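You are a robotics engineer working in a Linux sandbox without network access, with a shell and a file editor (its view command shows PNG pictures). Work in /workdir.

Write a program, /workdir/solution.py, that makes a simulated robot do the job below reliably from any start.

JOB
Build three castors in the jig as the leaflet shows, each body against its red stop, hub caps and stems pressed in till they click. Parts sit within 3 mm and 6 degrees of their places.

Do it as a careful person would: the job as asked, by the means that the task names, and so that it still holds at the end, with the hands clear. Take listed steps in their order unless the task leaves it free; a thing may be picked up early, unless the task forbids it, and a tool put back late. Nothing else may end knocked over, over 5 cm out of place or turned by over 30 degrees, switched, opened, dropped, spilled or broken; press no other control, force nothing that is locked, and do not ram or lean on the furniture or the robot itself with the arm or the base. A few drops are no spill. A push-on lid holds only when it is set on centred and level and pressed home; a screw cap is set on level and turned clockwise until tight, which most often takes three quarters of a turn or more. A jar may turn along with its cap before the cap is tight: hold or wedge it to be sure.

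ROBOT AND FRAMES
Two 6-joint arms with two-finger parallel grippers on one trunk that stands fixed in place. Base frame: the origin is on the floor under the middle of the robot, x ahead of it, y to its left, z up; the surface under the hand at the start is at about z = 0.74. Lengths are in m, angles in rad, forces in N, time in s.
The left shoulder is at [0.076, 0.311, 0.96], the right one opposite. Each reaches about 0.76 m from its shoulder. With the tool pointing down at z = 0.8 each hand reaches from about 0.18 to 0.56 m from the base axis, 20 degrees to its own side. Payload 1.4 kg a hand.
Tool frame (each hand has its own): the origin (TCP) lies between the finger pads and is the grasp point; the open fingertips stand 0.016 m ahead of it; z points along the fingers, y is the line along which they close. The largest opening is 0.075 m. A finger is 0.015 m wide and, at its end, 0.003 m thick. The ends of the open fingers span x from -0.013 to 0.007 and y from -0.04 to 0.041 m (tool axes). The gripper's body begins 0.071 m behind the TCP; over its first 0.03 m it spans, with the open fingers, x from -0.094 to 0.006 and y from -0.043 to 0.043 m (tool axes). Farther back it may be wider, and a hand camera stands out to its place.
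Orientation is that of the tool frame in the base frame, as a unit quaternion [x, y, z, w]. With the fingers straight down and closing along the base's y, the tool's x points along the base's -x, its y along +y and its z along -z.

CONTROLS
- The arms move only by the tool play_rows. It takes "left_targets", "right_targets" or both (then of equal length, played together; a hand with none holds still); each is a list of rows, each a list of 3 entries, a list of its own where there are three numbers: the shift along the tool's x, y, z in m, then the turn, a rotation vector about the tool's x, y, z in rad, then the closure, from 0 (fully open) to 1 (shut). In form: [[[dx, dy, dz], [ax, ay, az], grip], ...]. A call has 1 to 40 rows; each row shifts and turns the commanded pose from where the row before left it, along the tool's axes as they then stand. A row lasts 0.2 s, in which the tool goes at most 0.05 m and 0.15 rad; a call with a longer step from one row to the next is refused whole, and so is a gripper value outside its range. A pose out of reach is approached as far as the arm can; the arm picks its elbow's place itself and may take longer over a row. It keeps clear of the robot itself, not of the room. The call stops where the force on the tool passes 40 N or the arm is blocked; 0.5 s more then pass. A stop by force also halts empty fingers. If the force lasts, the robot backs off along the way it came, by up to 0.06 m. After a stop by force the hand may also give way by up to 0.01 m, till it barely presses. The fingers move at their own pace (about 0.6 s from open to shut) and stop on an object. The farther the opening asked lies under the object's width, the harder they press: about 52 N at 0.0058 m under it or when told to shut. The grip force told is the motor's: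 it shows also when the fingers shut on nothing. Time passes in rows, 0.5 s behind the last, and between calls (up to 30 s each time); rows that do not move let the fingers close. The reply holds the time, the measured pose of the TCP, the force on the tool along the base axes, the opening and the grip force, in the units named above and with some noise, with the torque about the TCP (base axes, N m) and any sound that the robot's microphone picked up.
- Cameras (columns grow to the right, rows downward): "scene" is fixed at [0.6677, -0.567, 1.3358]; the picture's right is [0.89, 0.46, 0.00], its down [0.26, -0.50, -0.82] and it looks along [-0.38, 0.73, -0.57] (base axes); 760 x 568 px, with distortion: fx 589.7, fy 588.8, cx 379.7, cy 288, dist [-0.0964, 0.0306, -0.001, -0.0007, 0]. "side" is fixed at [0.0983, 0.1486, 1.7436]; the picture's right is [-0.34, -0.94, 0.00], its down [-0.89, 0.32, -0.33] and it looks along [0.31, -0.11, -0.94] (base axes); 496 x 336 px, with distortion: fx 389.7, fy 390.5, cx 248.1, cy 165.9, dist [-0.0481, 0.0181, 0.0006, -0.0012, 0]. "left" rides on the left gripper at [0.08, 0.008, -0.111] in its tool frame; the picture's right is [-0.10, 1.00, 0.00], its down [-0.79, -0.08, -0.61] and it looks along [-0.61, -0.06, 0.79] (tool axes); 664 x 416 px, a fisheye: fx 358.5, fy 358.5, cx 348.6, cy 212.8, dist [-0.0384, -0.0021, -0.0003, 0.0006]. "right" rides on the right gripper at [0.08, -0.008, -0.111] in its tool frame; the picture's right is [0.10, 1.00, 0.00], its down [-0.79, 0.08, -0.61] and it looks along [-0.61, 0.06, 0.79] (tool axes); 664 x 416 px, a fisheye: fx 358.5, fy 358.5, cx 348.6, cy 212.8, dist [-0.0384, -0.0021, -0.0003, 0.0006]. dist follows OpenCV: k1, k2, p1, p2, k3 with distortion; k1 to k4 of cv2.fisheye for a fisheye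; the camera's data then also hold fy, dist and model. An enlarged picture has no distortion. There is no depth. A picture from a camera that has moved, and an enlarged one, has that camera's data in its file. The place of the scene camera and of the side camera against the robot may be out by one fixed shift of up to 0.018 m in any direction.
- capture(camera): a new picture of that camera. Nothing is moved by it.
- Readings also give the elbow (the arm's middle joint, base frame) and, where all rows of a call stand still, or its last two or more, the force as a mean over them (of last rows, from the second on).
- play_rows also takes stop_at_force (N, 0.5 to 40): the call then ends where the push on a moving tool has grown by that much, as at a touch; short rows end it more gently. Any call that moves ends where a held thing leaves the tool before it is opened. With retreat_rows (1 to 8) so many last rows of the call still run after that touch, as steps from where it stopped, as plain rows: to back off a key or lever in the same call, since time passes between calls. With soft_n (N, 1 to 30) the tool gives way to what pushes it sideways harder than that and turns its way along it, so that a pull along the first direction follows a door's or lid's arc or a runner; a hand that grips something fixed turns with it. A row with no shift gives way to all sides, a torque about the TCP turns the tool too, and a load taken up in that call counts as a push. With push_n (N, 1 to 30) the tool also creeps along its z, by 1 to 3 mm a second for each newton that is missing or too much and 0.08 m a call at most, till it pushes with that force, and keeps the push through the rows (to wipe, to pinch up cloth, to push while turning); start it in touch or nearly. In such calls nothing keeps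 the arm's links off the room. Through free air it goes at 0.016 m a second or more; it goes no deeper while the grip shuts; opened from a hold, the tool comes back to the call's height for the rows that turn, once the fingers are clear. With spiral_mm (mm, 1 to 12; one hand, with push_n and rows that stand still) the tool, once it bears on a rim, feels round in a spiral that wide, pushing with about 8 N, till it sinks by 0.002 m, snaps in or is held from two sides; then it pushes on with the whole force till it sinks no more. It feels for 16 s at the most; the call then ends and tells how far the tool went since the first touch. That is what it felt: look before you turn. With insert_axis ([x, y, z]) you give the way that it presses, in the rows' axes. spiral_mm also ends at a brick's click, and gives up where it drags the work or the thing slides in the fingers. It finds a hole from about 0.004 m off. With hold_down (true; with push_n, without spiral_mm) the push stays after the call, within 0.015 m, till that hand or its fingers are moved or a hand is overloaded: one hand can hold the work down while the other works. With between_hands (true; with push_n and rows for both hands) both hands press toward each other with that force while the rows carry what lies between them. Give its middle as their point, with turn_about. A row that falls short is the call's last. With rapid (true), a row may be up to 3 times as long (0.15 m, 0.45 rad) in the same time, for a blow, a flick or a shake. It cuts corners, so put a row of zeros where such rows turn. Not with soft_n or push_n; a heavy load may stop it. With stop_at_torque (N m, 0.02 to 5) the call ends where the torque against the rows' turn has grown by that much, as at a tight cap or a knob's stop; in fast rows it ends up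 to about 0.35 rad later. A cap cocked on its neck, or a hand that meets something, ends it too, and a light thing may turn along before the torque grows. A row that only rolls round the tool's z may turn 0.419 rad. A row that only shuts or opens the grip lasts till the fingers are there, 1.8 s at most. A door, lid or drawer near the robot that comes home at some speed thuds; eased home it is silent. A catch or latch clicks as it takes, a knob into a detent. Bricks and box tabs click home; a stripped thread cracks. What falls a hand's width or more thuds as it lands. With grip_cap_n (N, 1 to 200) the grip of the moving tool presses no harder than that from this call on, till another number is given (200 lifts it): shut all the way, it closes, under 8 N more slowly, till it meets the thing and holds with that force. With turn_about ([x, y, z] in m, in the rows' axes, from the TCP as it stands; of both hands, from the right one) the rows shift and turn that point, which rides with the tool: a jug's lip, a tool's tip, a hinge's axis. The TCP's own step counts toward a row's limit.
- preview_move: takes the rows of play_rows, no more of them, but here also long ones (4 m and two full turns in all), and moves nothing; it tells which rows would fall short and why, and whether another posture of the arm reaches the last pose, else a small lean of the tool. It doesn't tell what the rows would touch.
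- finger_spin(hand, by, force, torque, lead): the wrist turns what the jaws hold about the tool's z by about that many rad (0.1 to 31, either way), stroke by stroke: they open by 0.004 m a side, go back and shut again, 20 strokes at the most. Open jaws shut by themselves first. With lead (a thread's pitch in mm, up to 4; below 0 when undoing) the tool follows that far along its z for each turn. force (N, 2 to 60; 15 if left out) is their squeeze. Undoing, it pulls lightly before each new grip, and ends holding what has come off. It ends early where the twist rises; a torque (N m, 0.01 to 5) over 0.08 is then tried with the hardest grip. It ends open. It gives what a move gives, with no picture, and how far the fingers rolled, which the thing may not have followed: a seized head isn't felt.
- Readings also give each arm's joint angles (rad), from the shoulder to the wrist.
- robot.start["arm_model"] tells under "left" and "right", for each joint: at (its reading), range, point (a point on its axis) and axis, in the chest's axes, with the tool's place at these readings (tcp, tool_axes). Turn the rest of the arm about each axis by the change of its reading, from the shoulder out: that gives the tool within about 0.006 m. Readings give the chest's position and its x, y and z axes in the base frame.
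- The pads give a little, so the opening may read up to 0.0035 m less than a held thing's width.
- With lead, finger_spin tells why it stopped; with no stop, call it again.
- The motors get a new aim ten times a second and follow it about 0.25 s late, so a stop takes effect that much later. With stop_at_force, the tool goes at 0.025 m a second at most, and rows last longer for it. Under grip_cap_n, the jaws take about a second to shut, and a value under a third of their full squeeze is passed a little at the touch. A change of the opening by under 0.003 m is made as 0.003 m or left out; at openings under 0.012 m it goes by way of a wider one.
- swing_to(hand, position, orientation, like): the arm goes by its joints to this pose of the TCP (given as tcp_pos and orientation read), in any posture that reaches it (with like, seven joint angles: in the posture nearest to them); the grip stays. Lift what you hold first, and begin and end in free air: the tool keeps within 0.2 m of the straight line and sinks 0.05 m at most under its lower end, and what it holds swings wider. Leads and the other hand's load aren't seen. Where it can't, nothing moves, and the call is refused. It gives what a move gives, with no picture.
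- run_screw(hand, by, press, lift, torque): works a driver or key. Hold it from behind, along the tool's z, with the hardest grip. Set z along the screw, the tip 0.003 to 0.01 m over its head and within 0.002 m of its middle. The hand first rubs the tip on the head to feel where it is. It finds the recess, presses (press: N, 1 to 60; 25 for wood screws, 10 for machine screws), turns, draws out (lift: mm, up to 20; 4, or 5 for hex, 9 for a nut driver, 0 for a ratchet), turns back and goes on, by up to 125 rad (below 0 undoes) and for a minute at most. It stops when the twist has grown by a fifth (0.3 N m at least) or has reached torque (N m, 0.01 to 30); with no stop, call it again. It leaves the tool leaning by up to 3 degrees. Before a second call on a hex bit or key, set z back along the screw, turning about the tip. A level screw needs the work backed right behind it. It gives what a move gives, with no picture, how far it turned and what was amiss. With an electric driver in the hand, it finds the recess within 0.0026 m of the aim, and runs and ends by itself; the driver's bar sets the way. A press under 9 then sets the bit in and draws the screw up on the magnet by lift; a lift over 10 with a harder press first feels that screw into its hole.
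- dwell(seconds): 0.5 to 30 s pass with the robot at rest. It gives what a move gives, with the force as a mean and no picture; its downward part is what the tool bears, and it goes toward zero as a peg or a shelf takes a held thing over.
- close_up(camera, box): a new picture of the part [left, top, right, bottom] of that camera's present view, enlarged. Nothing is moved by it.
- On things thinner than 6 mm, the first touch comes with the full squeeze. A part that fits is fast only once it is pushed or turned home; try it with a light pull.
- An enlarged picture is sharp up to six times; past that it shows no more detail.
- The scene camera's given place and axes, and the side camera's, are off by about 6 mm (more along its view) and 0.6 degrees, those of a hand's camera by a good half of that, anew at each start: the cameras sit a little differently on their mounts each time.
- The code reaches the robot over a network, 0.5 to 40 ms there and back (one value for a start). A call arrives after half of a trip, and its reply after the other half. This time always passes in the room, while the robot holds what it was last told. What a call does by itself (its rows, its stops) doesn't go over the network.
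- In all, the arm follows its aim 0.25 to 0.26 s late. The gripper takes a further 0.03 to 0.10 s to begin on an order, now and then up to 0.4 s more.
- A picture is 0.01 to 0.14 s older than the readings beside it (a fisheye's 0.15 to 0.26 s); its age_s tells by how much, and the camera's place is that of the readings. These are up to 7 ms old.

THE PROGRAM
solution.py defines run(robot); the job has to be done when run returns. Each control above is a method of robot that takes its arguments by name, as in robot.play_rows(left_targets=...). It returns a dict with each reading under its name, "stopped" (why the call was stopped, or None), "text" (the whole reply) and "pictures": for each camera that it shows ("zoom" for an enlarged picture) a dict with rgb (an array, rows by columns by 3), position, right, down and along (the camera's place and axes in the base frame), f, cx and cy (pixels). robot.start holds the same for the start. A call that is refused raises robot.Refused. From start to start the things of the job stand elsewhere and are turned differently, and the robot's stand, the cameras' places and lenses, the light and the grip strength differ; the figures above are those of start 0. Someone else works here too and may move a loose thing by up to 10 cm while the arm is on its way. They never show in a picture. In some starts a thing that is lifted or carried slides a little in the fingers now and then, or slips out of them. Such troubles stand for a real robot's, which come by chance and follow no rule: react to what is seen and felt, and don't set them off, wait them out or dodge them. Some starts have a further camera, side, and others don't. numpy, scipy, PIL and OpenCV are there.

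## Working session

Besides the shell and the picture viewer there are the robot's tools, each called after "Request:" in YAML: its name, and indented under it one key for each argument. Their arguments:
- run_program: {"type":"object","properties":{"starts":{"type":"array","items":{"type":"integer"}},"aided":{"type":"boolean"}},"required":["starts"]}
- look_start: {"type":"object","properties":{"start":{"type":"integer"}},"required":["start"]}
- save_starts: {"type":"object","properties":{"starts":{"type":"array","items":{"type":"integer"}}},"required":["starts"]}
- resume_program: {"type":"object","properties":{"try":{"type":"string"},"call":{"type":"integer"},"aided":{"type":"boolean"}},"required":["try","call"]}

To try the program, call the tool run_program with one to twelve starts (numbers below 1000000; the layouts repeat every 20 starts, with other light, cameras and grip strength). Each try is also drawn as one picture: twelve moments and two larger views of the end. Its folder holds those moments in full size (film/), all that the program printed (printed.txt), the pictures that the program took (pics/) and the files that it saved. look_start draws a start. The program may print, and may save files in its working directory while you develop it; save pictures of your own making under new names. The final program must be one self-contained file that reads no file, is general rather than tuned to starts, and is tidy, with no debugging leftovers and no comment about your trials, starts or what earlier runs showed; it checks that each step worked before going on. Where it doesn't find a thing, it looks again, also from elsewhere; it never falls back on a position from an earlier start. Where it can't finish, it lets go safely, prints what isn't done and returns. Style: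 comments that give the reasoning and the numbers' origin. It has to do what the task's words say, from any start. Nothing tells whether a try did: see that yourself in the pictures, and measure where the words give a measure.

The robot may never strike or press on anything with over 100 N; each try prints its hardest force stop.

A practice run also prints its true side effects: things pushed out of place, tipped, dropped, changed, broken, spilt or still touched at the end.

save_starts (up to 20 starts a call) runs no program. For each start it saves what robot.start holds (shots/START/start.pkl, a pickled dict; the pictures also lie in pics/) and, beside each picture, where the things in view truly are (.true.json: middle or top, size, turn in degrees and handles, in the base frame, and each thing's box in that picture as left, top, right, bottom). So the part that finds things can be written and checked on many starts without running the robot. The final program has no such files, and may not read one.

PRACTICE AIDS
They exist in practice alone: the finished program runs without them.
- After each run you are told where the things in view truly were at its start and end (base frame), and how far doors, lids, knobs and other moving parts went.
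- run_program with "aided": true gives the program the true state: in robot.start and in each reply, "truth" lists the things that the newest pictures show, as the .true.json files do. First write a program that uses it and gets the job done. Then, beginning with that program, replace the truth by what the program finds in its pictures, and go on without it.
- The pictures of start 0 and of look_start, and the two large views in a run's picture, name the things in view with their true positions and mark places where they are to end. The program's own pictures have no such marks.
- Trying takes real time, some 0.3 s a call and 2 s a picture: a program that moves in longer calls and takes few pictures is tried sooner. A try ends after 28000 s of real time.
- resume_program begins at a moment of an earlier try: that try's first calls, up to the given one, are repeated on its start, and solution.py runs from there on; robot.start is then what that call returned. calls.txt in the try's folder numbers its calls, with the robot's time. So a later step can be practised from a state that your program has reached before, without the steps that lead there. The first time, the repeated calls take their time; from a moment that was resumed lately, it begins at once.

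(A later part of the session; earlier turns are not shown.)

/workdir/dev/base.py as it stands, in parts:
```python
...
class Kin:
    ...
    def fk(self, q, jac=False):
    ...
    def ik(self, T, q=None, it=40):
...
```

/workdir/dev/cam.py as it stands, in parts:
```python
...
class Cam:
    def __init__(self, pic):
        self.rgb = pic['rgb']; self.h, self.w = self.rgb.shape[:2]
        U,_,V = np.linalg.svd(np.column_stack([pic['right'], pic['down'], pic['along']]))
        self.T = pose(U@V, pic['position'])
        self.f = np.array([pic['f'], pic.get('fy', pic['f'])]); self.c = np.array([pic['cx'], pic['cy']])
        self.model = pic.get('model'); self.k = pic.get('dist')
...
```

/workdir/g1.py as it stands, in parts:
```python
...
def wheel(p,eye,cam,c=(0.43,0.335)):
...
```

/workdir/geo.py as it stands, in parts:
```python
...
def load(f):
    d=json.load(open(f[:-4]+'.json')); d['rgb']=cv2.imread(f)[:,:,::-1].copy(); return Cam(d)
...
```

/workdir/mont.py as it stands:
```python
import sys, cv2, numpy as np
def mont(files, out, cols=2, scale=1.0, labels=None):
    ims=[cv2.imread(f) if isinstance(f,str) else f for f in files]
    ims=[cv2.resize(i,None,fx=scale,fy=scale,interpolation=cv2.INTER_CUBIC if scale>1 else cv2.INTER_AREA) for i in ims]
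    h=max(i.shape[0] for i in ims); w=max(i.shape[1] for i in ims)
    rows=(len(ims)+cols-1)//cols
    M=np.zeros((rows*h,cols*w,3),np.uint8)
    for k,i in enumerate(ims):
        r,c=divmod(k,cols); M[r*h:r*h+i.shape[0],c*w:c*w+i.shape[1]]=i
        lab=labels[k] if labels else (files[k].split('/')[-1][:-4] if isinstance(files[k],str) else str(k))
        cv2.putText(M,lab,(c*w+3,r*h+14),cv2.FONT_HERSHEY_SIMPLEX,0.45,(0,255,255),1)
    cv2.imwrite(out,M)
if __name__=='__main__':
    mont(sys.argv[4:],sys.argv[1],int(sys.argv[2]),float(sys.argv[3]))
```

```bash
cd /workdir; mkdir -p src; cat > src/00_head.py <<'EOF'
"""Builds three castors in the jig, in the order of the leaflet."""
import itertools

import cv2
import numpy as np
from scipy.spatial import ConvexHull
from scipy.spatial.transform import Rotation

MM = 0.001
DEG = np.pi / 180
EX, EY, EZ = np.eye(3)


# ---------------------------------------------------------------- rigid motions

def pose(R=np.eye(3), p=(0, 0, 0)):
    T = np.eye(4)
    T[:3, :3], T[:3, 3] = R, p
    return T


def shift(x, y, z):
    return pose(p=(x, y, z))


def moved(T, d):
    """T carried along by d, which is given in the frame that T is given in."""
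    return pose(T[:3, :3], T[:3, 3] + d)


def inv(T):
    return pose(T[:3, :3].T, -T[:3, :3].T @ T[:3, 3])


def skew(v):
    return np.array([[0, -v[2], v[1]], [v[2], 0, -v[0]], [-v[1], v[0], 0]])


def rot(v):
    return cv2.Rodrigues(np.array(v, float))[0]


def rotvec(R):
    return Rotation.from_matrix(R).as_rotvec()


def nudge(x):
    """The motion that six small numbers (shift, turn) stand for."""
    return pose(rot(x[3:]), x[:3])


def gap(A, B):
    """The six numbers with B = A @ nudge(...)."""
    D = inv(A) @ B
    return np.r_[D[:3, 3], rotvec(D[:3, :3])]


def adjoint(T):
    """Carries a nudge from T's own frame into the frame that T is given in."""
    R = T[:3, :3]
    return np.block([[R, skew(T[:3, 3]) @ R], [np.zeros((3, 3)), R]])


def apply(T, P):
    return np.asarray(P, float) @ T[:3, :3].T + T[:3, 3]


def unit(v):
    return v / (np.linalg.norm(v, axis=-1, keepdims=True) + 1e-12)


def norm(v):
    return float(np.linalg.norm(v))


def wrap(a):
    return (a + np.pi) % (2 * np.pi) - np.pi


def heading(v):
    return float(np.arctan2(v[1], v[0]))


def nearest_rotation(M):
    U, _, V = np.linalg.svd(M)
    return U @ V


def swing(a, b):
    """The shortest turn that takes direction a to direction b."""
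    c = np.cross(a, b)
    return rot(unit(c) * np.arctan2(norm(c), np.dot(a, b)))


def flat(x, y, z, yaw=0.0):
    return pose(rot(EZ * yaw), (x, y, z))


def spread(shift_sd, turn_sd):
    """Root of a pose's covariance, from standard deviations along and about its axes."""
    return np.diag(np.r_[np.broadcast_to(shift_sd, 3), np.broadcast_to(turn_sd, 3)])

EOF
cat > src/10_shapes.py <<'EOF'

# ---------------------------------------------------------------- shapes
# All sizes were measured in enlarged pictures of the hand's camera, scaled by the 50 mm wheel.

# What an edge is known by: weights on the step of log R, G, B from outside to inside, and the step
# that counts in full. Ratios of colours hardly change with shadow, exposure or colour cast.
ANY, BLUE, RED, DARK, GREY, BRASS, LIGHT = range(7)
EDGE_WEIGHTS = np.array([[0, 0, 0], [-1, 0, 1], [1, -1, 0], [-1 / 3] * 3, [-1, 0, 1], [1, 0, -1], [1 / 3] * 3])
EDGE_STEP = np.array([0.20, 0.35, 0.40, 0.30, 0.25, 0.35, 0.25])


class Solid:
    """A convex piece. It hides what is behind it, and the hands keep clear of it."""

    def __init__(self, corners, pitch=4 * MM):
        hull = ConvexHull(corners)
        self.planes = np.unique(np.round(hull.equations, 6), axis=0)
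        self.corners = hull.points[hull.vertices]
        self.middle = (self.corners.min(0) + self.corners.max(0)) / 2
        self.radius = np.linalg.norm(self.corners - self.middle, axis=1).max()
        points = [self.corners]
        for i, others in enumerate(hull.neighbors):
            for k, j in enumerate(others):
                if j > i and hull.equations[i, :3] @ hull.equations[j, :3] < 0.999:
                    a, b = hull.points[np.delete(hull.simplices[i], k)]
                    points.append(np.linspace(a, b, int(norm(b - a) / pitch) + 2)[1:-1])
        self.points = np.vstack(points)

    def distance(self, P):
        return (P @ self.planes[:, :3].T + self.planes[:, 3]).max(-1)

    def blocks(self, eye, P, margin):
        a = self.planes[:, :3] @ eye + self.planes[:, 3] - margin
        b = P @ self.planes[:, :3].T + self.planes[:, 3] - margin
        t = a / np.where(np.abs(a - b) < 1e-12, 1e-12, a - b)
        enter = np.where((a > 0) & (b <= 0), t, 0).max(1)
        leave = np.where((a <= 0) & (b > 0), t, 1).min(1)
        return (enter < leave) & ~((a > 0) & (b > 0)).any(1)


def drum(r, z0, z1, x=0.0, y=0.0):
    a = np.arange(16) * np.pi / 8
    return Solid(MM * np.array([(x + r * np.cos(t), y + r * np.sin(t), z) for t in a for z in (z0, z1)]))


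def block(x0, x1, y0, y1, z0, z1, pitch=4 * MM):
    return Solid(MM * np.array(list(itertools.product((x0, x1), (y0, y1), (z0, z1))), float), pitch)


class Shape:
    """A thing as the cameras see it: sampled edges, each between two faces, and its solids.

    An edge is an outline where just one of its faces is turned to the eye and a crease where both
    are. Each use is given as (kind of edge, coarsest picture that shows it in mm a pixel) or None.
    """

    def __init__(self, name, solids):
        self.name, self.solids = name, solids
        self.samples, self.limbs = np.zeros((0, 17)), []

    def add(self, P, along, face_a, face_b, outline, crease, group):
        uses = np.r_[outline or (0, 0), crease or (0, 0), group]
        columns = [np.broadcast_to(v, (len(P), 3)) for v in (P * MM, along, face_a, face_b)]
        self.samples = np.vstack([self.samples, np.hstack(columns + [np.tile(uses, (len(P), 1))])])

    def line(self, a, b, face_a, face_b, outline=None, crease=None, n=10, group=0):
        a, b = np.array(a, float), np.array(b, float)
        self.add(np.linspace(a, b, n + 2)[1:-1], unit(b - a), face_a, face_b, outline, crease, group)

    def circle(self, r, z, face_a, face_b, outline=None, crease=None, n=48, at=(0, 0), arc=(0, 360),
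               frame=np.eye(4), group=0):
        """Faces are given as the (radial, axial) parts of their normals."""
        a = np.radians(arc[0] + (np.arange(n) + 0.5) / n * (arc[1] - arc[0]))
        out = np.c_[np.cos(a), np.sin(a), 0 * a]
        R = frame[:3, :3]
        faces = [unit(out * f[0] + EZ * f[1]) @ R.T for f in (face_a, face_b)]
        self.add(apply(frame, out * r + [*at, z]), np.cross(EZ, out) @ R.T, *faces, outline, crease, group)

    def limb(self, r, z0, z1, kind, n=10, group=0):
        """The two sides of a cylinder about z, which wander with the eye."""
        self.limbs.append((r * MM, np.linspace(z0, z1, n) * MM, kind, group))

    def edges(self, eye, mm_per_pixel):
        """Points, tangents, outward directions, kinds and groups of the edges that face the eye."""
        S = self.samples
        P, along, A, B = S[:, :3], S[:, 3:6], S[:, 6:9], S[:, 9:12]
        view = unit(eye - P)
        fa, fb = (A * view).sum(1), (B * view).sum(1)
        outline = (fa * fb <= 0) & (S[:, 13] >= mm_per_pixel)
        # A crease beside a face seen edge-on runs into the next edge, so it needs some width.
        crease = (np.minimum(fa, fb) > 0.12) & (S[:, 15] >= mm_per_pixel)
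        keep = outline | crease
        rows = [np.c_[P, along, np.where(outline[:, None], A + B, A - B),
                      np.where(outline, S[:, 12], S[:, 14]), S[:, 16]][keep]]
        for r, z, kind, group in self.limbs:
            if np.hypot(*eye[:2]) > 1.5 * r:
                for side in (-1, 1):
                    a = heading(eye) + side * np.arccos(r / np.hypot(*eye[:2]))
                    out = np.array([np.cos(a), np.sin(a), 0])
                    rows.append(np.c_[out * r + np.outer(z, EZ), np.tile(np.r_[EZ, out, kind, group], (len(z), 1))])
        E = np.vstack(rows)
        for solid in self.solids:
            E = E[~solid.blocks(eye, E[:, :3], -0.7 * MM)]
        return E[:, :3], E[:, 3:6], E[:, 6:9], E[:, 9].astype(int), E[:, 10].astype(int)


UP, DOWN, OUT, IN, UP_OUT, DOWN_OUT, UP_IN = (0, 1), (0, -1), (1, 0), (-1, 0), (1, 1), (1, -1), (-1, 1)
ALWAYS = 9.0
PITCH = 90 * MM            # between nests, along the jig's y
PLATE = 10.2 * MM          # the jig's frame lies on the board, under the middle nest
BOARD = 8.5 * MM           # the board's top over the table's
NEST_FLOOR = PLATE + 2.8 * MM
AXLE_LENGTH, WHEEL_HEIGHT, BODY_HEIGHT, CAP_HEIGHT, STEM_LENGTH = 63 * MM, 17 * MM, 18 * MM, 12 * MM, 46 * MM
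STEM_PIN = 20 * MM         # the plain end, up to the collar, goes into the body
SOCKET = np.array([-40, -23, 9]) * MM


def jig_shape():
    top = PLATE / MM
    solids = [block(-50, 50, -144, 135, 0, top, 10 * MM)]
    for y in (-90, 0, 90):
        solids.append(block(2.5, 14.5, y - 39, y - 27, top, top + 35.5))
    s = Shape('jig', solids)
    s.rings = [drum(30, top, top + 9.2, y=y) for y in (-90, 0, 90)]
    for k, y in enumerate((-90, 0, 90)):
        ring = dict(at=(0, y), group=k)
        s.circle(29.94, top, OUT, DOWN, (BLUE, ALWAYS), **ring)
        s.circle(29.94, top + 9.2, UP, OUT, (BLUE, ALWAYS), (ANY, 0.25), **ring)
        s.circle(25.55, top + 8.3, UP_IN, IN, None, (ANY, 0.25), **ring)
        s.circle(10.7, top, IN, DOWN, (BLUE, ALWAYS), n=24, **ring)
        # The stop's edges are rounded, which draws its outline in by 0.3 mm.
        corners = [(2.7, y - 38.8), (14.2, y - 38.8), (14.2, y - 27.3), (2.7, y - 27.3)]
        normals = [-EY, EX, EY, -EX]
        for i, (a, b) in enumerate(zip(corners, corners[1:] + corners[:1])):
            s.line((*a, top + 35.3), (*b, top + 35.3), EZ, normals[i], (RED, ALWAYS), n=6, group=k)
            s.line((*a, top + 11), (*a, top + 35), normals[i], normals[i - 1], (RED, ALWAYS), n=10, group=k)
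    return s


def wheel_shape():
    s = Shape('wheel', [drum(25, 1.8, 15.2), drum(23.2, 0, 17)])
    s.circle(20.95, 17, UP, IN, (LIGHT, ALWAYS), (LIGHT, ALWAYS), n=72)
    s.circle(23.2, 17, UP, UP_OUT, (ANY, ALWAYS), None)
    s.circle(25, 15.2, UP_OUT, OUT, (ANY, ALWAYS), (ANY, 0.3))
    s.circle(25, 1.8, OUT, DOWN_OUT, (ANY, ALWAYS))
    s.circle(23.2, 0, DOWN_OUT, DOWN, (ANY, 0.3))
    s.circle(9, 17.1, UP, OUT, (ANY, 0.3), None, n=24)
    s.circle(4.35, 15.9, UP_IN, IN, (LIGHT, 0.3), (LIGHT, 0.3), n=20)
    s.limb(25, 3, 14, ANY, 6)
    return s


def body_shape():
    """Origin in the bore on the underside; the socket looks along -x."""
    a, b = np.array([-26.1, -12.2]), np.array([2.0, -22.3])
    arc = [heading(p) % (2 * np.pi) + side * np.arccos(20 / norm(p)) for p, side in ((b, 1), (a, -1))]
    arc[0] -= 2 * np.pi
    tb, ta = [20 * np.array([np.cos(t), np.sin(t)]) for t in arc]
    rim = [20 * np.array([np.cos(t), np.sin(t)]) for t in np.linspace(*arc, 11)] + [a, b]
    s = Shape('body', [Solid(MM * np.array([(*p, z) for p in rim for z in (0, 18)])), block(-40, 2, -34, -12, 0, 18)])
    s.circle(19.95, 18, UP, OUT, (DARK, ALWAYS), (ANY, 0.3), n=48, arc=np.degrees(arc))
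    s.circle(19.95, 0, OUT, DOWN, (DARK, ALWAYS), n=48, arc=np.degrees(arc))
    chain = [ta, a, (-40, -12.2), (-40, -34), (2, -34), b, tb]
    normals = [unit(np.array([q[1] - p[1], p[0] - q[0], 0])) for p, q in zip(chain, chain[1:])]
    for p, q, face in zip(chain, chain[1:], normals):
        n = int(norm(np.subtract(q, p)) / 1.8)
        s.line((*p, 18), (*q, 18), EZ, face, (DARK, ALWAYS), (ANY, 0.3), n)
        s.line((*p, 0), (*q, 0), face, -EZ, (DARK, ALWAYS), None, n)
    for i in (2, 3, 4):
        corner = np.array(chain[i]) - 0.3 * (normals[i] + normals[i - 1])[:2]
        s.line((*corner, 0), (*corner, 18), normals[i], normals[i - 1], (DARK, ALWAYS), n=8)
    s.circle(4.45, 18, UP, IN, (LIGHT, 0.7), (LIGHT, 0.3), n=24)
    s.circle(5.25, 0, UP, IN, (ANY, 0.3), (ANY, 0.3), n=32, frame=pose(rot(-EY * np.pi / 2), SOCKET / MM), group=1)
    return s


def axle_shape():
    """Origin under the head, z towards the tip."""
    s = Shape('axle', [drum(10, 0, 2.5), drum(4, 0, 63)])
    s.circle(10, 0.3, OUT, DOWN, (ANY, ALWAYS), (ANY, 0.3), n=32, group=1)
    s.circle(10, 2.3, UP, OUT, (ANY, ALWAYS), (ANY, 0.3), n=32, group=1)
    s.circle(4, 62, UP_OUT, OUT, (ANY, ALWAYS), (ANY, 0.3), n=16, group=2)
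    s.circle(3, 63, UP, UP_OUT, (ANY, ALWAYS), (ANY, 0.3), n=16, group=2)
    s.limb(4, 5, 60, ANY, 24)
    return s


def cap_shape():
    s = Shape('cap', [drum(11, 0, 8.5), drum(10, 8, 12)])
    s.circle(10.95, 0.2, OUT, DOWN, (RED, ALWAYS))
    s.circle(10.95, 8.2, UP_OUT, OUT, (RED, 0.3), (ANY, 0.15))
    s.circle(9.85, 11.6, UP, OUT, (RED, ALWAYS), (ANY, 0.15))
    s.limb(11, 1, 7.5, RED, 6)
    return s


def stem_shape():
    """Origin at the end with the brass ring, z towards the plain end."""
    s = Shape('stem', [drum(5.5, 0.5, 24), drum(8, 23.6, 26), drum(5, 26, 45.5)])
    s.circle(4.5, 0, DOWN_OUT, DOWN, (ANY, ALWAYS), (ANY, 0.3), n=20)
    s.circle(5.52, 1, OUT, DOWN_OUT, (ANY, ALWAYS), (ANY, 0.3), n=20)
    s.circle(5.55, 5.05, (1, 0.01), (1, -0.01), None, (BRASS, ALWAYS), n=24, group=1)
    s.circle(5.55, 8.1, (1, -0.01), (1, 0.01), None, (BRASS, ALWAYS), n=24, group=1)
    s.circle(8, 23.8, OUT, DOWN, (ANY, ALWAYS), (ANY, 0.3), n=32)
    s.circle(8, 25.9, UP, OUT, (ANY, ALWAYS), (ANY, 0.3), n=32)
    s.circle(5.02, 45, UP_OUT, OUT, (ANY, ALWAYS), None, n=20, group=2)
    s.circle(4, 46, UP, UP_OUT, (ANY, ALWAYS), None, n=20, group=2)
    s.limb(5.53, 2, 22, ANY, 12)
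    s.limb(5.02, 28, 44, ANY, 10, group=2)
    return s


JIG, WHEEL, BODY, AXLE, CAP, STEM = jig_shape(), wheel_shape(), body_shape(), axle_shape(), cap_shape(), stem_shape()

EOF
cat > src/20_vision.py <<'EOF'

# ---------------------------------------------------------------- pictures

class Picture:
    def __init__(self, data):
        self.rgb = np.asarray(data['rgb'], np.float32)
        self.height, self.width = self.rgb.shape[:2]
        self.read_pose = pose(nearest_rotation(np.column_stack([data[k] for k in ('right', 'down', 'along')])),
                              data['position'])
        self.f = np.array([data['f'], data.get('fy', data['f'])])
        self.centre = np.array([data['cx'], data['cy']])
        self.model, self.k = data.get('model'), data.get('dist')

    def project(self, P):
        """Pixels of points given in the camera's frame (right, down, along)."""
        x, y, z, k = P[..., 0], P[..., 1], P[..., 2], self.k
        if self.model == 'fisheye':
            r = np.hypot(x, y) + 1e-12
            t = np.minimum(np.arctan2(r, z), 1.6)
            s = t * (1 + t**2 * (k[0] + t**2 * (k[1] + t**2 * (k[2] + t**2 * k[3])))) / r
            x, y = x * s, y * s
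        else:
            x, y = x / np.maximum(z, MM), y / np.maximum(z, MM)
            if self.model == 'radial':
                r2 = x * x + y * y
                s = 1 + r2 * (k[0] + r2 * (k[1] + r2 * k[4]))
                x, y = (x * s + 2 * k[2] * x * y + k[3] * (r2 + 2 * x * x),
                        y * s + k[2] * (r2 + 2 * y * y) + 2 * k[3] * x * y)
        return np.stack([x, y], -1) * self.f + self.centre

    def rays(self, pixels):
        m = (np.asarray(pixels, float) - self.centre) / self.f
        guess = m.copy()
        for _ in range(10):
            if self.model == 'fisheye':
                t = np.linalg.norm(guess, axis=-1, keepdims=True)
                ray = np.concatenate([unit(guess) * np.sin(t), np.cos(t)], -1)
            else:
                ray = np.concatenate([guess, np.ones_like(guess[..., :1])], -1)
            guess += m - (self.project(ray) - self.centre) / self.f
        return unit(ray)

    def shows(self, P, border=4):
        u = self.project(P)
        inside = ((u >= border) & (u < [self.width - border, self.height - border])).all(-1)
        # The fisheye's image circle ends about 61 degrees off its axis.
        return inside & (unit(P)[..., 2] > np.cos(60 * DEG))

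    def sample(self, pixels):
        grid = np.ascontiguousarray(pixels, np.float32)
        return cv2.remap(self.rgb, grid, None, cv2.INTER_LINEAR, borderMode=cv2.BORDER_REPLICATE)


def hidden(P, cover, margin=0.7 * MM):
    """Which points (camera frame) lie behind any of the (solid, pose in the camera frame) pairs."""
    out = np.zeros(len(P), bool)
    rays, depth = unit(P), np.linalg.norm(P, axis=1)
    for solid, T in cover:
        c, reach = apply(T, solid.middle), solid.radius + margin
        along = rays @ c
        near = ~out & (c @ c - along**2 < reach**2) & (along - reach < depth) & (along + reach > 0)
        if near.any():
            back = inv(T)
            out[near] = solid.blocks(back[:3, 3], apply(back, P[near]), margin)
    return out


def visible_edges(picture, shape, T, cover):
    """The shape's edges in this picture: points, pixels, outward normals in the picture, kinds, groups."""
    eye = inv(T)[:3, 3]
    P, along, out, kind, group = shape.edges(eye, norm(eye) / picture.f[0] / MM)
    C = apply(T, P)
    keep = picture.shows(C)
    keep[keep] = ~hidden(C[keep], cover)
    P, C, along, out = P[keep], C[keep], along[keep] @ T[:3, :3].T, out[keep] @ T[:3, :3].T
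    u = picture.project(C)
    tangent = unit(picture.project(C + 0.1 * MM * along) - u)
    normal = tangent[:, ::-1] * [-1, 1]
    normal *= np.where(((picture.project(C + 0.1 * MM * out) - u) * normal).sum(1) < 0, -1, 1)[:, None]
    return P, u, normal, kind[keep], group[keep]


def edge_candidates(picture, u, normal, kind, reach):
    """For each sample the few best colour steps along its normal: their offsets and merits (0 to 1)."""
    s = np.arange(-np.ceil(reach) - 3, np.ceil(reach) + 3.1, 0.5)
    line = u[:, None] + s[:, None] * normal[:, None]
    tangent = (normal[:, ::-1] * [-1, 1])[:, None]
    colour = sum(picture.sample(line + k * tangent) for k in (-1.2, 0, 1.2)) / 3
    colour = cv2.GaussianBlur(colour, (9, 1), 1.2)
    # The place is taken from the plain slope, since that of the logarithm leans to the dark side.
    slope = np.linalg.norm(np.gradient(colour, axis=1), axis=2)
    log = np.log(colour + 10)
    step = np.roll(log, 4, 1) - np.roll(log, -4, 1)
    merit = np.where((kind == ANY)[:, None], np.abs(step).max(2), np.einsum('nkc,nc->nk', step, EDGE_WEIGHTS[kind]))
    before, after = np.roll(slope, 1, 1), np.roll(slope, -1, 1)
    peak = (slope >= before) & (slope > after) & (np.abs(s) <= reach)
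    merit = np.where(peak, np.maximum(merit / EDGE_STEP[kind][:, None] - 0.2, 0), 0)
    offset = s + 0.25 * (before - after) / np.minimum(before - 2 * slope + after, -1e-6)
    best = np.argsort(-merit, axis=1)[:, :5]
    return np.take_along_axis(offset, best, 1), np.tanh(1.5 * np.take_along_axis(merit, best, 1))


class Fit:
    """A shape's pose in the camera's frame, fitted to the edges in pictures taken from one place.

    T is the pose, cov its covariance (own frame), count the number of edge samples that should
    show and share the part of them that is borne out by the pictures.
    """

    def __init__(self, pictures, shape, guess, root, cover=()):
        self.pictures, self.shape, self.guess, self.root, self.cover = pictures, shape, guess, root, cover
        self.T, self.cov, self.count, self.share = guess, root @ root.T, 0, 0.0
        self.borne, self.groups = np.zeros(0), np.zeros(0, int)
        z = np.zeros(root.shape[1])
        doubt = np.eye(len(z))
        for stage in range(5):
            found = self.search(z, doubt, 2.5)
            if found is None:
                return
            J, offset, merit, blur = found
            starts = [(z, max(blur / 4, 1.0))]
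            if blur > 2.5:
                # The pose is unsure by more than the edges lie apart: set out from the best of many tries.
                tries = np.random.default_rng(stage).normal(size=(300, len(z))) @ doubt.T * 1.2
                width = max(blur / 3, 1.5)
                few = slice(None, None, max(1, len(J) // 150))
                agreed = self.agreement(offset[few] - (tries @ J[few].T)[..., None], merit[few], width).sum(1)
                starts += [(z + tries[i], width) for i in np.argsort(-agreed)[:5]]
            results = [self.settle(J, offset + (J @ z)[:, None], merit, z0, width, max(0.6, blur / 8))
                       for z0, width in starts]
            _, new, information = max(results, key=lambda r: r[0])
            step = np.abs(J @ (new - z)).max()
            z, doubt = new, doubt * min(0.4, 1.0 / blur if step < 4 else 0.4)
            if blur < 2.5 and step < 0.7:
                break
        found = self.search(z, doubt * 0, 2.5)
        if found is not None:
            self.T, self.cov = guess @ nudge(root @ z), root @ np.linalg.inv(information) @ root.T
            self.borne = self.agreement(found[1], found[2], 1.0)
            self.count, self.share = len(self.borne), float(self.borne.mean())
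            self.surprise = norm(z)

    def share_of(self, group):
        return float(self.borne[self.groups == group].mean()) if (self.groups == group).any() else 0.0

    @staticmethod
    def agreement(residual, merit, width):
        return (merit * np.exp(-0.5 * (residual / width)**2)).max(-1)

    def search(self, z, doubt, least):
        T = self.guess @ nudge(self.root @ z)
        parts, groups, blur = [], [], 0.0
        for picture in self.pictures:
            P, u, normal, kind, group = visible_edges(picture, self.shape, T, self.cover)
            if len(P) < 4:
                continue
            J = np.column_stack([((picture.project(apply(T @ nudge(e), P)) - u) * normal).sum(1)
                                 for e in np.eye(6) * 1e-5]) / 1e-5 @ self.root
            sd = np.percentile(np.linalg.norm(J @ doubt, axis=1), 80)
            parts.append((J, *edge_candidates(picture, u, normal, kind, min(least + 2.5 * sd, 45))))
            groups.append(group)
            blur = max(blur, min(sd, 18))
        if sum(map(len, groups)) < 12:
            return None
        self.groups = np.concatenate(groups)
        return (*[np.vstack(p) for p in zip(*parts)], blur)

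    def settle(self, J, offset, merit, z, width, final):
        """Least squares in which each sample leans to its nearest good candidate, ever more narrowly."""
        # Neighbouring samples err alike, so all of them together count as 60 free ones at most.
        worth = min(1.0, 60 / len(J))
        for w in np.r_[np.geomspace(max(width, final), final, 6), final, final]:
            residual = offset - (J @ z)[:, None]
            lean = merit * np.exp(-0.5 * (residual / (1.5 * w))**2)
            lean /= lean.sum(1, keepdims=True) + 0.15
            scale = worth / min(w, 1.5)**2
            information = scale * (J.T * lean.sum(1)) @ J + np.eye(len(z))
            z = z + np.linalg.solve(information, scale * J.T @ (lean * residual).sum(1) - z)
        score = worth * self.agreement(offset - (J @ z)[:, None], merit, 1.5 * final).sum() - 0.25 * z @ z
        return score, z, information

EOF
cat > lib.py <<'EOF'
import glob,pickle,json,time,sys
for _f in sorted(glob.glob('/workdir/src/*.py')): exec(compile(open(_f).read(),_f,'exec'))
from mont import mont
np.set_printoptions(suppress=True,linewidth=200,precision=3)
def overlay(pic,items,scale=1):
    im=cv2.resize(np.clip(pic.rgb[:,:,::-1],0,255).astype(np.uint8),None,fx=scale,fy=scale,interpolation=cv2.INTER_CUBIC)
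    for shape,T,cover in items:
        P,u,n,k,g=visible_edges(pic,shape,T,cover)
        if len(P)==0: continue
        o,m=edge_candidates(pic,u,n,k,2.5); b=Fit.agreement(o,m,1.0)
        for p,q in zip(u,b): cv2.circle(im,(int(((p[0]+.5)*scale-.5)*16),int(((p[1]+.5)*scale-.5)*16)),12,(0,255,0) if q>.4 else (255,0,255),-1,cv2.LINE_AA,4)
    return im
EOF
cat > c1.py <<'EOF'
exec(open('lib.py').read())
out={}; ims=[]
for s in (0,5,14):
    log=pickle.load(open(f'runs/006_start{s}/log.pkl','rb')); Tj=log[0]['Tj']; data=[]; corr={'left':None,'right':None}
    t0=time.time()
    for i,l in enumerate(log):
        if 'pic' not in l: continue
        p=Picture(l['pic']); side=l['side']
        best=None
        for trial in range(2 if corr[side] is None else 1):
          for c in ([np.eye(4)] if corr[side] is None else [corr[side]])+([nudge(np.r_[0,0,0,np.random.randn(3)*.04]) for _ in range(6)] if corr[side] is None else []):
            G=inv(p.read_pose@c)@Tj
            f=Fit([p],JIG,G,adjoint(inv(G))@spread(4*MM,1.5*DEG))
            if best is None or f.share*f.count>best.share*best.count: best=f
        f=best
        if f.share<.45:
          for _ in range(8):
            G=inv(p.read_pose@nudge(np.r_[0,0,0,np.random.randn(3)*.04]))@Tj; g=Fit([p],JIG,G,adjoint(inv(G))@spread(4*MM,1.5*DEG))
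            if g.share*g.count>f.share*f.count: f=g
        Tc=Tj@inv(f.T)
        if f.share>.45: corr[side]=inv(p.read_pose)@Tc
        A=adjoint(f.T); 
        data.append(dict(side=side,tag=l['tag'],q=l['q'],T=l['T'],read=p.read_pose,Tc=Tc,cov=A@f.cov@A.T,share=f.share,count=f.count,cmd=log[i-1]['cmd'],F=log[i-1]['r']))
        if len(data) in(3,50): ims.append(overlay(p,[(JIG,f.T,())]))
    print(s,time.time()-t0,np.round([d['share'] for d in data],2))
    out[s]=(log[0],data)
pickle.dump(out,open('tmp/cal.pkl','wb')); mont(ims,'tmp/a.png',3,.9)
EOF
python3 c1.py
```

```text
0 2.357170343399048 [0.97 0.92 0.82 0.96 0.91 0.91 0.96 0.95 0.95 0.95 0.96 0.91 0.65 0.94 0.96 0.92 0.94 0.95 0.92 0.96 0.96 0.92 0.89 0.95 0.94 0.94 0.95 0.95 0.96 0.9  0.93 0.93 0.93 0.92 0.93 0.93 0.93 0.93 0.93
 0.94 0.94 0.94 0.94 0.76 0.79 0.83 0.75 0.78 0.95 0.79 0.65 0.8  0.91 0.58]
5 2.206601142883301 [0.98 0.96 0.94 0.85 0.92 0.95 0.94 0.94 0.96 0.97 0.95 0.95 0.94 0.96 0.94 0.88 0.92 0.94 0.97 0.92 0.95 0.95 0.95 0.92 0.96 0.97 0.92 0.93 0.96 0.95 0.94 0.92 0.94 0.95 0.94 0.94 0.94 0.94 0.94
 0.94 0.94 0.94 0.76 0.88 0.79 0.77 0.82 0.85 0.73 0.82 0.58 0.34 0.93 0.67]
14 2.106210708618164 [0.94 0.69 0.94 0.97 0.85 0.94 0.89 0.89 0.91 0.94 0.96 0.94 0.93 0.93 0.9  0.89 0.89 0.94 0.95 0.93 0.92 0.91 0.94 0.92 0.76 0.89 0.92 0.89 0.92 0.92 0.93 0.94 0.93 0.94 0.93 0.94 0.93 0.93 0.93
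 0.92 0.93 0.93 0.96 0.72 0.9  0.69 0.74 0.76 0.78 0.96 0.93 0.88 0.57 0.49]
```

View /workdir/tmp/a.png

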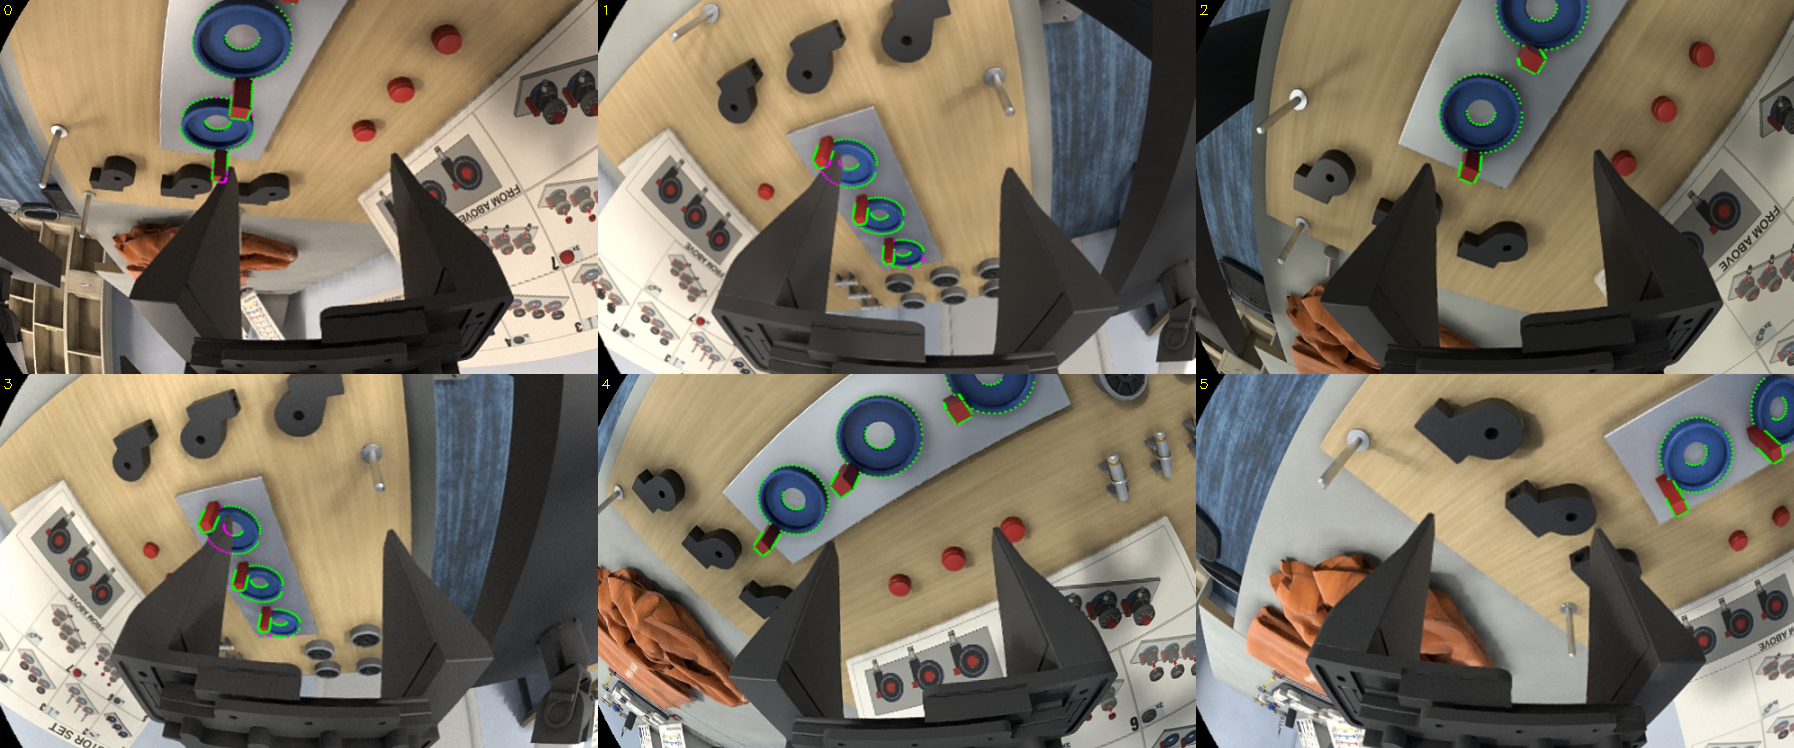

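```bash
cd /workdir; cat > c2.py <<'EOF'
exec(open('lib.py').read())
ns={}; exec(open('dev/base.py').read(),ns); Kin=ns['Kin']
from scipy.optimize import least_squares
out=pickle.load(open('tmp/cal.pkl','rb'))
def grav(kin,q):
    # unit gravity torques: elbow, wrist and hand masses
    T,Jm=kin.fk(q,True); A=Jm[3:].T
    M=np.eye(4); P=[]
    for i in range(6):
        P.append(apply(M,kin.pt[i])); R=rot(kin.ax[i]*(q[i]-kin.q0[i])); M=M@pose(R,kin.pt[i]-R@kin.pt[i])
    P=np.array(P); masses=[(1,1.3,(P[1]+P[2])/2),(2,1.0,(P[2]+P[3])/2),(3,.45,P[4]),(4,.4,P[5]),(5,.7,apply(T,[-.04,0,-.09]))]
    return np.array([sum(np.cross(c-P[j],[0,0,-9.81*m])@A[j] for k,m,c in masses if k>=j) for j in range(6)])
for s,(h,data) in out.items():
  for side in ('left','right'):
    kin=Kin(h['start']['arm_model'][side],np.array([0,0,.96]))
    D=[d for d in data if d['side']==side and d['share']>.6]
    X=[inv(d['T'])@d['read'] for d in D]; X0=pose(nearest_rotation(np.mean([x[:3,:3] for x in X],0)),np.mean([x[:3,3] for x in X],0))
    if s==0: print('X0',X0, 'fk-read',np.array([gap(kin.fk(d['q']),d['T']) for d in D]).std(0)*1000,np.array([gap(kin.fk(d['q']),d['T']) for d in D]).mean(0)*1000)
    for d in D:
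        d['qq']=kin.ik(d['read']@inv(X0),d['q'])[0]; d['g']=grav(kin,d['qq']); d['lag']=kin.ik(d['cmd'],d['q'])[0]-d['qq']
        d['W']=np.linalg.cholesky(np.linalg.inv(d['cov']+np.diag([1e-4]*3+[5e-4]*3)**2)).T
    def res(x,raw=False,use=(1,1,1)):
        r=[]
        for d in D:
            dq=x[:6]+use[0]*x[6:12]*d['g']+use[1]*x[12:18]*np.tanh(d['g']/.05)+use[2]*x[18:24]*np.tanh(d['lag']/.003)
            T=nudge(x[24:30])@kin.fk(d['qq']+dq)@X0@nudge(x[30:36]); e=gap(d['Tc'],T)
            r.append(e if raw else d['W']@e)
        if raw: return np.array(r)
        return np.r_[np.concatenate(r),x[:6]/.05,x[6:12]/.02,x[12:24]/.02,x[24:27]/.001,x[27:30]/.002,x[30:33]/.004,x[33:36]/.007]
    for use in ((0,0,0),(1,0,0),(1,0,1),(1,1,1)):
        r=least_squares(res,np.zeros(36),kwargs=dict(use=use),loss='soft_l1'); x=r.x; e=res(x,True,use)
        print(s,side,use,'cost %.0f'%r.cost,'rms mm',e[:,:3].std(0)*1000,'deg',np.degrees(e[:,3:].std(0)))
    print('  off',x[:6]*1e3,'\n  flex',x[6:12]*1e3,'\n  gsign',x[12:18]*1e3,'\n  dir',x[18:24]*1e3,'\n  base',x[24:30]*1e3,'mount',x[30:]*1e3)
    if side=='left' and s==0:
        B=[d for d in D if d['tag'][0]=='b']
        dq=np.array([kin.ik(inv(nudge(x[24:30]))@d['Tc']@inv(X0@nudge(x[30:36])),d['qq'])[0]-d['qq'] for d in B])
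        for d,v in zip(B,dq): print(d['tag'],np.round((v-dq.mean(0))*1e3,1),np.round(d['lag']*1e3,1))
        print(B[0]['g'])
EOF
python3 c2.py
```

```text
X0 [[-0.096 -0.788 -0.608  0.08 ]
 [ 0.995 -0.076 -0.059  0.008]
 [-0.    -0.611  0.792 -0.112]
 [ 0.     0.     0.     1.   ]] fk-read [0.301 0.301 0.29  0.936 1.194 1.142] [ 0.028 -0.019  0.062  0.221 -0.029  0.075]
0 left (0, 0, 0) cost 306 rms mm [1.161 0.893 0.658] deg [0.198 0.219 0.131]
0 left (1, 0, 0) cost 253 rms mm [0.87  0.935 0.742] deg [0.248 0.182 0.128]
0 left (1, 0, 1) cost 107 rms mm [0.518 0.664 0.461] deg [0.185 0.115 0.08 ]
0 left (1, 1, 1) cost 95 rms mm [0.545 0.646 0.469] deg [0.172 0.115 0.08 ]
  off [  2.766 -28.108  22.806  -4.345  28.124 -38.409] 
  flex [-0.     1.833 -2.1   10.011 15.784 -0.049] 
  gsign [-0.    -3.998  3.367  2.657  1.868 -0.976] 
  dir [-3.449 -0.494 -0.073 -0.08  -1.338 -0.755] 
  base [ 6.805 -3.049 -3.337  2.433 -3.823 -2.008] mount [-0.476 -3.054 -2.98   3.661  5.898  5.693]
b01 [ 3.8 -1.1  2.5 -2.1  0.6  0.7] [-2.  -8.7 -4.   1.7  2.  -2.9]
b0-1 [-1.9  0.3  1.2 -1.5  0.5 -0.3] [ 3.  -7.6 -8.9  6.3  2.2 -0.4]
b11 [-1.4  2.1 -1.6  0.6  0.3 -0. ] [  1.5 -12.9  -4.3   2.2   1.2  -0.9]
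b1-1 [-0.7 -1.2  0.6 -0.2 -0.2 -0.1] [  0.5  19.6 -14.2  10.9   0.9  -0.7]
b21 [-0.1 -0.4  0.3 -0.1 -0.2 -0.5] [  1.1   7.4 -17.    3.7   1.3  -1.1]
b2-1 [ 0.3  0.1 -0.8  0.8  0.4  0. ] [ 1.5  6.2 -0.8  6.   1.1 -0.9]
b31 [-1.   0.5 -0.3  0.3 -0.8 -0.5] [ 0.2  6.6 -6.9 -3.3  0.2 -1. ]
b3-1 [ 0.2  0.8 -2.3  1.9 -0.6  0.2] [ 0.9  5.9 -8.4 16.6 -0.  -0.6]
b41 [ 0.1  1.1 -2.   1.6  0.9 -0.1] [ 0.7  6.1 -8.3  9.6 -5.5 -0.2]
b4-1 [ 0.6 -0.7  1.1 -0.4 -0.9  0.4] [ 1.2  4.8 -5.5  6.4 12.4 -0.3]
b51 [-0.2 -0.3  0.3 -0.6 -0.5  0.2] [-0.2  5.8 -6.8  2.8  0.9 -6.2]
b5-1 [ 0.4 -1.1  1.  -0.4  0.5 -0.1] [ 0.1  5.  -9.   5.   1.5  2.9]
[ 0.    11.318  5.494  0.566 -0.005 -0.   ]
X0 [[ 0.098 -0.787 -0.608  0.08 ]
 [ 0.995  0.077  0.061 -0.008]
 [-0.001 -0.611  0.791 -0.111]
 [ 0.     0.     0.     1.   ]] fk-read [0.24  0.261 0.206 0.923 1.213 1.556] [ 0.109  0.046  0.042 -0.404 -0.066  0.267]
0 right (0, 0, 0) cost 67 rms mm [0.654 0.654 0.807] deg [0.154 0.186 0.216]
0 right (1, 0, 0) cost 61 rms mm [0.708 0.941 0.736] deg [0.163 0.2   0.145]
0 right (1, 0, 1) cost 21 rms mm [0.646 0.552 0.674] deg [0.117 0.147 0.124]
0 right (1, 1, 1) cost 20 rms mm [0.644 0.543 0.671] deg [0.115 0.147 0.123]
  off [-12.728   1.637   2.344   9.083  -7.275 -60.254] 
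  flex [0.    0.169 0.608 7.233 2.442 0.065] 
  gsign [-0.     0.262  0.375  1.469 -0.338  1.308] 
  dir [-3.655 -0.122 -0.974 -2.818 -0.982  0.316] 
  base [ 2.168 -0.304  0.407 -3.718  1.575  1.151] mount [-4.373 -1.71   2.569  1.15  -1.641 -0.772]
5 left (0, 0, 0) cost 273 rms mm [1.133 0.897 0.604] deg [0.2   0.248 0.121]
5 left (1, 0, 0) cost 236 rms mm [0.933 0.752 0.584] deg [0.184 0.229 0.124]
5 left (1, 0, 1) cost 125 rms mm [0.599 0.645 0.42 ] deg [0.161 0.132 0.084]
5 left (1, 1, 1) cost 123 rms mm [0.602 0.661 0.429] deg [0.165 0.132 0.085]
  off [ 11.502 -19.588  10.344 -20.367  40.107 -24.346] 
  flex [-0.     1.369 -0.561  6.267 17.812  0.084] 
  gsign [ 0.    -2.95   1.626 24.602 -0.278  1.695] 
  dir [-3.034 -0.484 -0.176 -0.14  -1.524 -1.085] 
  base [ 1.393 -4.186 -1.951 -1.171  1.204 -1.557] mount [-0.714 -2.371  1.992 -5.989 -1.455 -0.232]
5 right (0, 0, 0) cost 70 rms mm [1.18  1.281 1.066] deg [0.174 0.246 0.215]
5 right (1, 0, 0) cost 66 rms mm [1.229 1.181 1.157] deg [0.175 0.253 0.201]
5 right (1, 0, 1) cost 20 rms mm [1.139 1.162 0.981] deg [0.186 0.205 0.21 ]
5 right (1, 1, 1) cost 20 rms mm [1.131 1.191 0.973] deg [0.19  0.201 0.207]
  off [ 10.875 -11.505  33.435  -8.248  42.674  80.13 ] 
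  flex [ 0.     1.634 -5.957 10.739  1.546 -0.002] 
  gsign [-0.    -1.801  4.561 -1.305 -1.433 -0.038] 
  dir [-3.01  -0.737 -0.14  -0.139 -1.304 -0.494] 
  base [ 0.479 -0.234  0.15  -0.852 -0.813  0.496] mount [ 1.725  2.789 -6.955 -5.097  3.249  2.757]
14 left (0, 0, 0) cost 291 rms mm [0.673 0.827 0.706] deg [0.179 0.181 0.151]
14 left (1, 0, 0) cost 255 rms mm [0.712 0.637 0.66 ] deg [0.112 0.159 0.15 ]
14 left (1, 0, 1) cost 145 rms mm [0.649 0.546 0.468] deg [0.101 0.132 0.116]
14 left (1, 1, 1) cost 134 rms mm [0.652 0.539 0.465] deg [0.102 0.134 0.122]
  off [-12.462  -5.739   4.401 -19.828 -37.26  -22.949] 
  flex [-0.     0.843 -1.264  7.714  8.499  0.037] 
  gsign [ 0.    -0.913  0.702  2.443  1.432  0.749] 
  dir [-3.207 -0.424  0.042 -0.379 -0.854 -0.555] 
  base [-0.247 -0.437 -1.95  -0.066 -4.668  0.217] mount [-1.337 -4.004 -1.88  -1.88   4.117  4.572]
14 right (0, 0, 0) cost 254 rms mm [3.383 0.987 2.127] deg [0.298 0.437 0.164]
14 right (1, 0, 0) cost 226 rms mm [3.314 2.233 2.377] deg [0.292 0.452 0.263]
14 right (1, 0, 1) cost 132 rms mm [2.723 0.152 2.173] deg [0.157 0.296 0.138]
14 right (1, 1, 1) cost 129 rms mm [2.691 0.315 1.974] deg [0.142 0.327 0.178]
  off [ -3.855   7.832 -11.676  47.663  21.025  76.072] 
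  flex [  0.      1.81   -6.499  44.415 -21.192   0.097] 
  gsign [ 0.     1.24  -1.827  5.717 -8.53   1.953] 
  dir [-5.874 -3.087  1.878  5.079 -3.48  -2.046] 
  base [ 5.884 -0.634  0.045  0.004 -0.102  1.229] mount [-3.831 -2.008  0.475  6.134 -2.118  0.823]
```

```bash
cd /workdir; cat > c3.py <<'EOF'
exec(open('c2.py').read().split("for s,(h,data)")[0])
for s,(h,data) in out.items():
  for side in ('left','right'):
    kin=Kin(h['start']['arm_model'][side],np.array([0,0,.96]))
    D=[d for d in data if d['side']==side and d['tag']=='far']
    Q=np.array([kin.ik(d['cmd'],d['q'])[0] for d in D]); lag=Q-np.array([kin.ik(d['T'],d['q'])[0] for d in D]); G=np.array([grav(kin,q) for q in Q])
    tau=np.array([kin.fk(d['q'],True)[1].T@np.r_[d['F'][side+'_mean force'],d['F'][side+'_ft_torque']] for d in D])
    dq=np.diff(Q,axis=0); lag=lag[1:]; G=G[1:]; tau=tau[1:]
    print(s,side)
    for j in range(6):
        m=np.abs(dq[:,j])>.04; sg=np.sign(dq[m,j]); y=lag[m,j]*1e3
        if side=='right': print('   j%d'%(j+1),'+ %.1f - %.1f'%(y[sg>0].mean(),y[sg<0].mean()),end=''); continue
        A=np.c_[sg,sg*(np.abs(G[m,j])-np.abs(G[m,j]).mean()),np.ones(m.sum()),G[m,j]-G[m,j].mean()]; c=np.linalg.lstsq(A,y,rcond=1e-3)[0]
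        print('  j%d n%d band %.1f +%.2f/Nm  mid %.1f %+.2f/Nm  res %.1f  G %.1f..%.1f'%(j+1,m.sum(),*c,(y-A@c).std(),G[:,j].min(),G[:,j].max()),' K %.1f'%(-np.polyfit(lag[:,j],tau[:,j],1)[0]), 'tau0 %.2f'%np.polyfit(lag[:,j],tau[:,j],1)[1])
    print()
EOF
python3 c3.py
```

```text
0 left
  j1 n26 band 2.4 +0.00/Nm  mid -0.6 +0.00/Nm  res 1.1  G 0.0..0.0  K 47.3 tau0 -0.01
  j2 n24 band 11.0 +1.07/Nm  mid 2.7 +1.06/Nm  res 4.9  G 8.3..12.4  K -15.3 tau0 0.11
  j3 n26 band 4.6 +-7.69/Nm  mid -8.5 +7.58/Nm  res 9.0  G 5.0..5.9  K 46.6 tau0 -0.20
  j4 n29 band 4.3 +2.64/Nm  mid 5.2 -2.77/Nm  res 5.5  G -0.0..0.9  K -30.1 tau0 -0.01
  j5 n27 band 6.2 +3.13/Nm  mid 0.8 -10.79/Nm  res 1.6  G -0.3..0.2  K 3.0 tau0 0.00
  j6 n28 band 6.0 +0.00/Nm  mid -1.4 +0.00/Nm  res 2.1  G -0.0..0.0  K 2.4 tau0 -0.01

0 right
   j1 + 3.1 - -2.1   j2 + 7.0 - -17.5   j3 + 13.4 - 3.5   j4 + -0.0 - -11.5   j5 + 6.7 - -5.7   j6 + 6.9 - -5.3
5 left
  j1 n27 band 3.6 +0.00/Nm  mid 1.7 +0.00/Nm  res 1.9  G 0.0..0.0  K 29.2 tau0 0.06
  j2 n24 band 11.0 +0.98/Nm  mid -1.7 +0.70/Nm  res 2.3  G 6.7..10.8  K -25.2 tau0 0.21
  j3 n25 band 6.8 +2.64/Nm  mid -4.6 -10.24/Nm  res 3.4  G 5.0..5.7  K 115.3 tau0 -0.38
  j4 n26 band 3.6 +0.09/Nm  mid 5.0 +1.62/Nm  res 3.7  G 0.1..0.8  K -88.9 tau0 -0.37
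  j5 n25 band 7.2 +9.95/Nm  mid -1.9 +4.41/Nm  res 2.2  G -0.3..0.2  K 4.0 tau0 -0.03
  j6 n29 band 6.3 +0.00/Nm  mid 1.1 +0.00/Nm  res 2.3  G -0.0..0.0  K -0.0 tau0 0.01

5 right
   j1 + 3.3 - -4.7   j2 + 13.1 - -15.4   j3 + 2.8 - -8.1   j4 + 8.3 - -5.3   j5 + 10.0 - -7.7   j6 + 5.3 - -5.6
14 left
  j1 n25 band 3.8 +0.00/Nm  mid 3.2 +0.00/Nm  res 1.9  G 0.0..0.0  K 18.5 tau0 0.12
  j2 n27 band 11.2 +0.93/Nm  mid -2.7 +0.34/Nm  res 3.1  G 6.7..11.7  K -25.5 tau0 0.16
  j3 n28 band 6.6 +-0.87/Nm  mid 1.2 +0.89/Nm  res 5.7  G 4.8..5.8  K 81.5 tau0 0.20
  j4 n28 band 6.6 +3.90/Nm  mid -1.7 -0.18/Nm  res 4.1  G -0.2..0.9  K -20.4 tau0 0.17
  j5 n28 band 8.4 +41.77/Nm  mid 1.7 +33.67/Nm  res 2.5  G -0.3..0.2  K -0.3 tau0 -0.01
  j6 n28 band 8.0 +-0.00/Nm  mid 1.7 -0.00/Nm  res 2.8  G -0.0..0.0  K 2.5 tau0 0.03

14 right
   j1 + 3.7 - -3.3   j2 + 26.7 - -12.6   j3 + -3.4 - -41.0   j4 + 17.1 - -1.9   j5 + 6.5 - -7.3   j6 + 7.3 - -6.9
```

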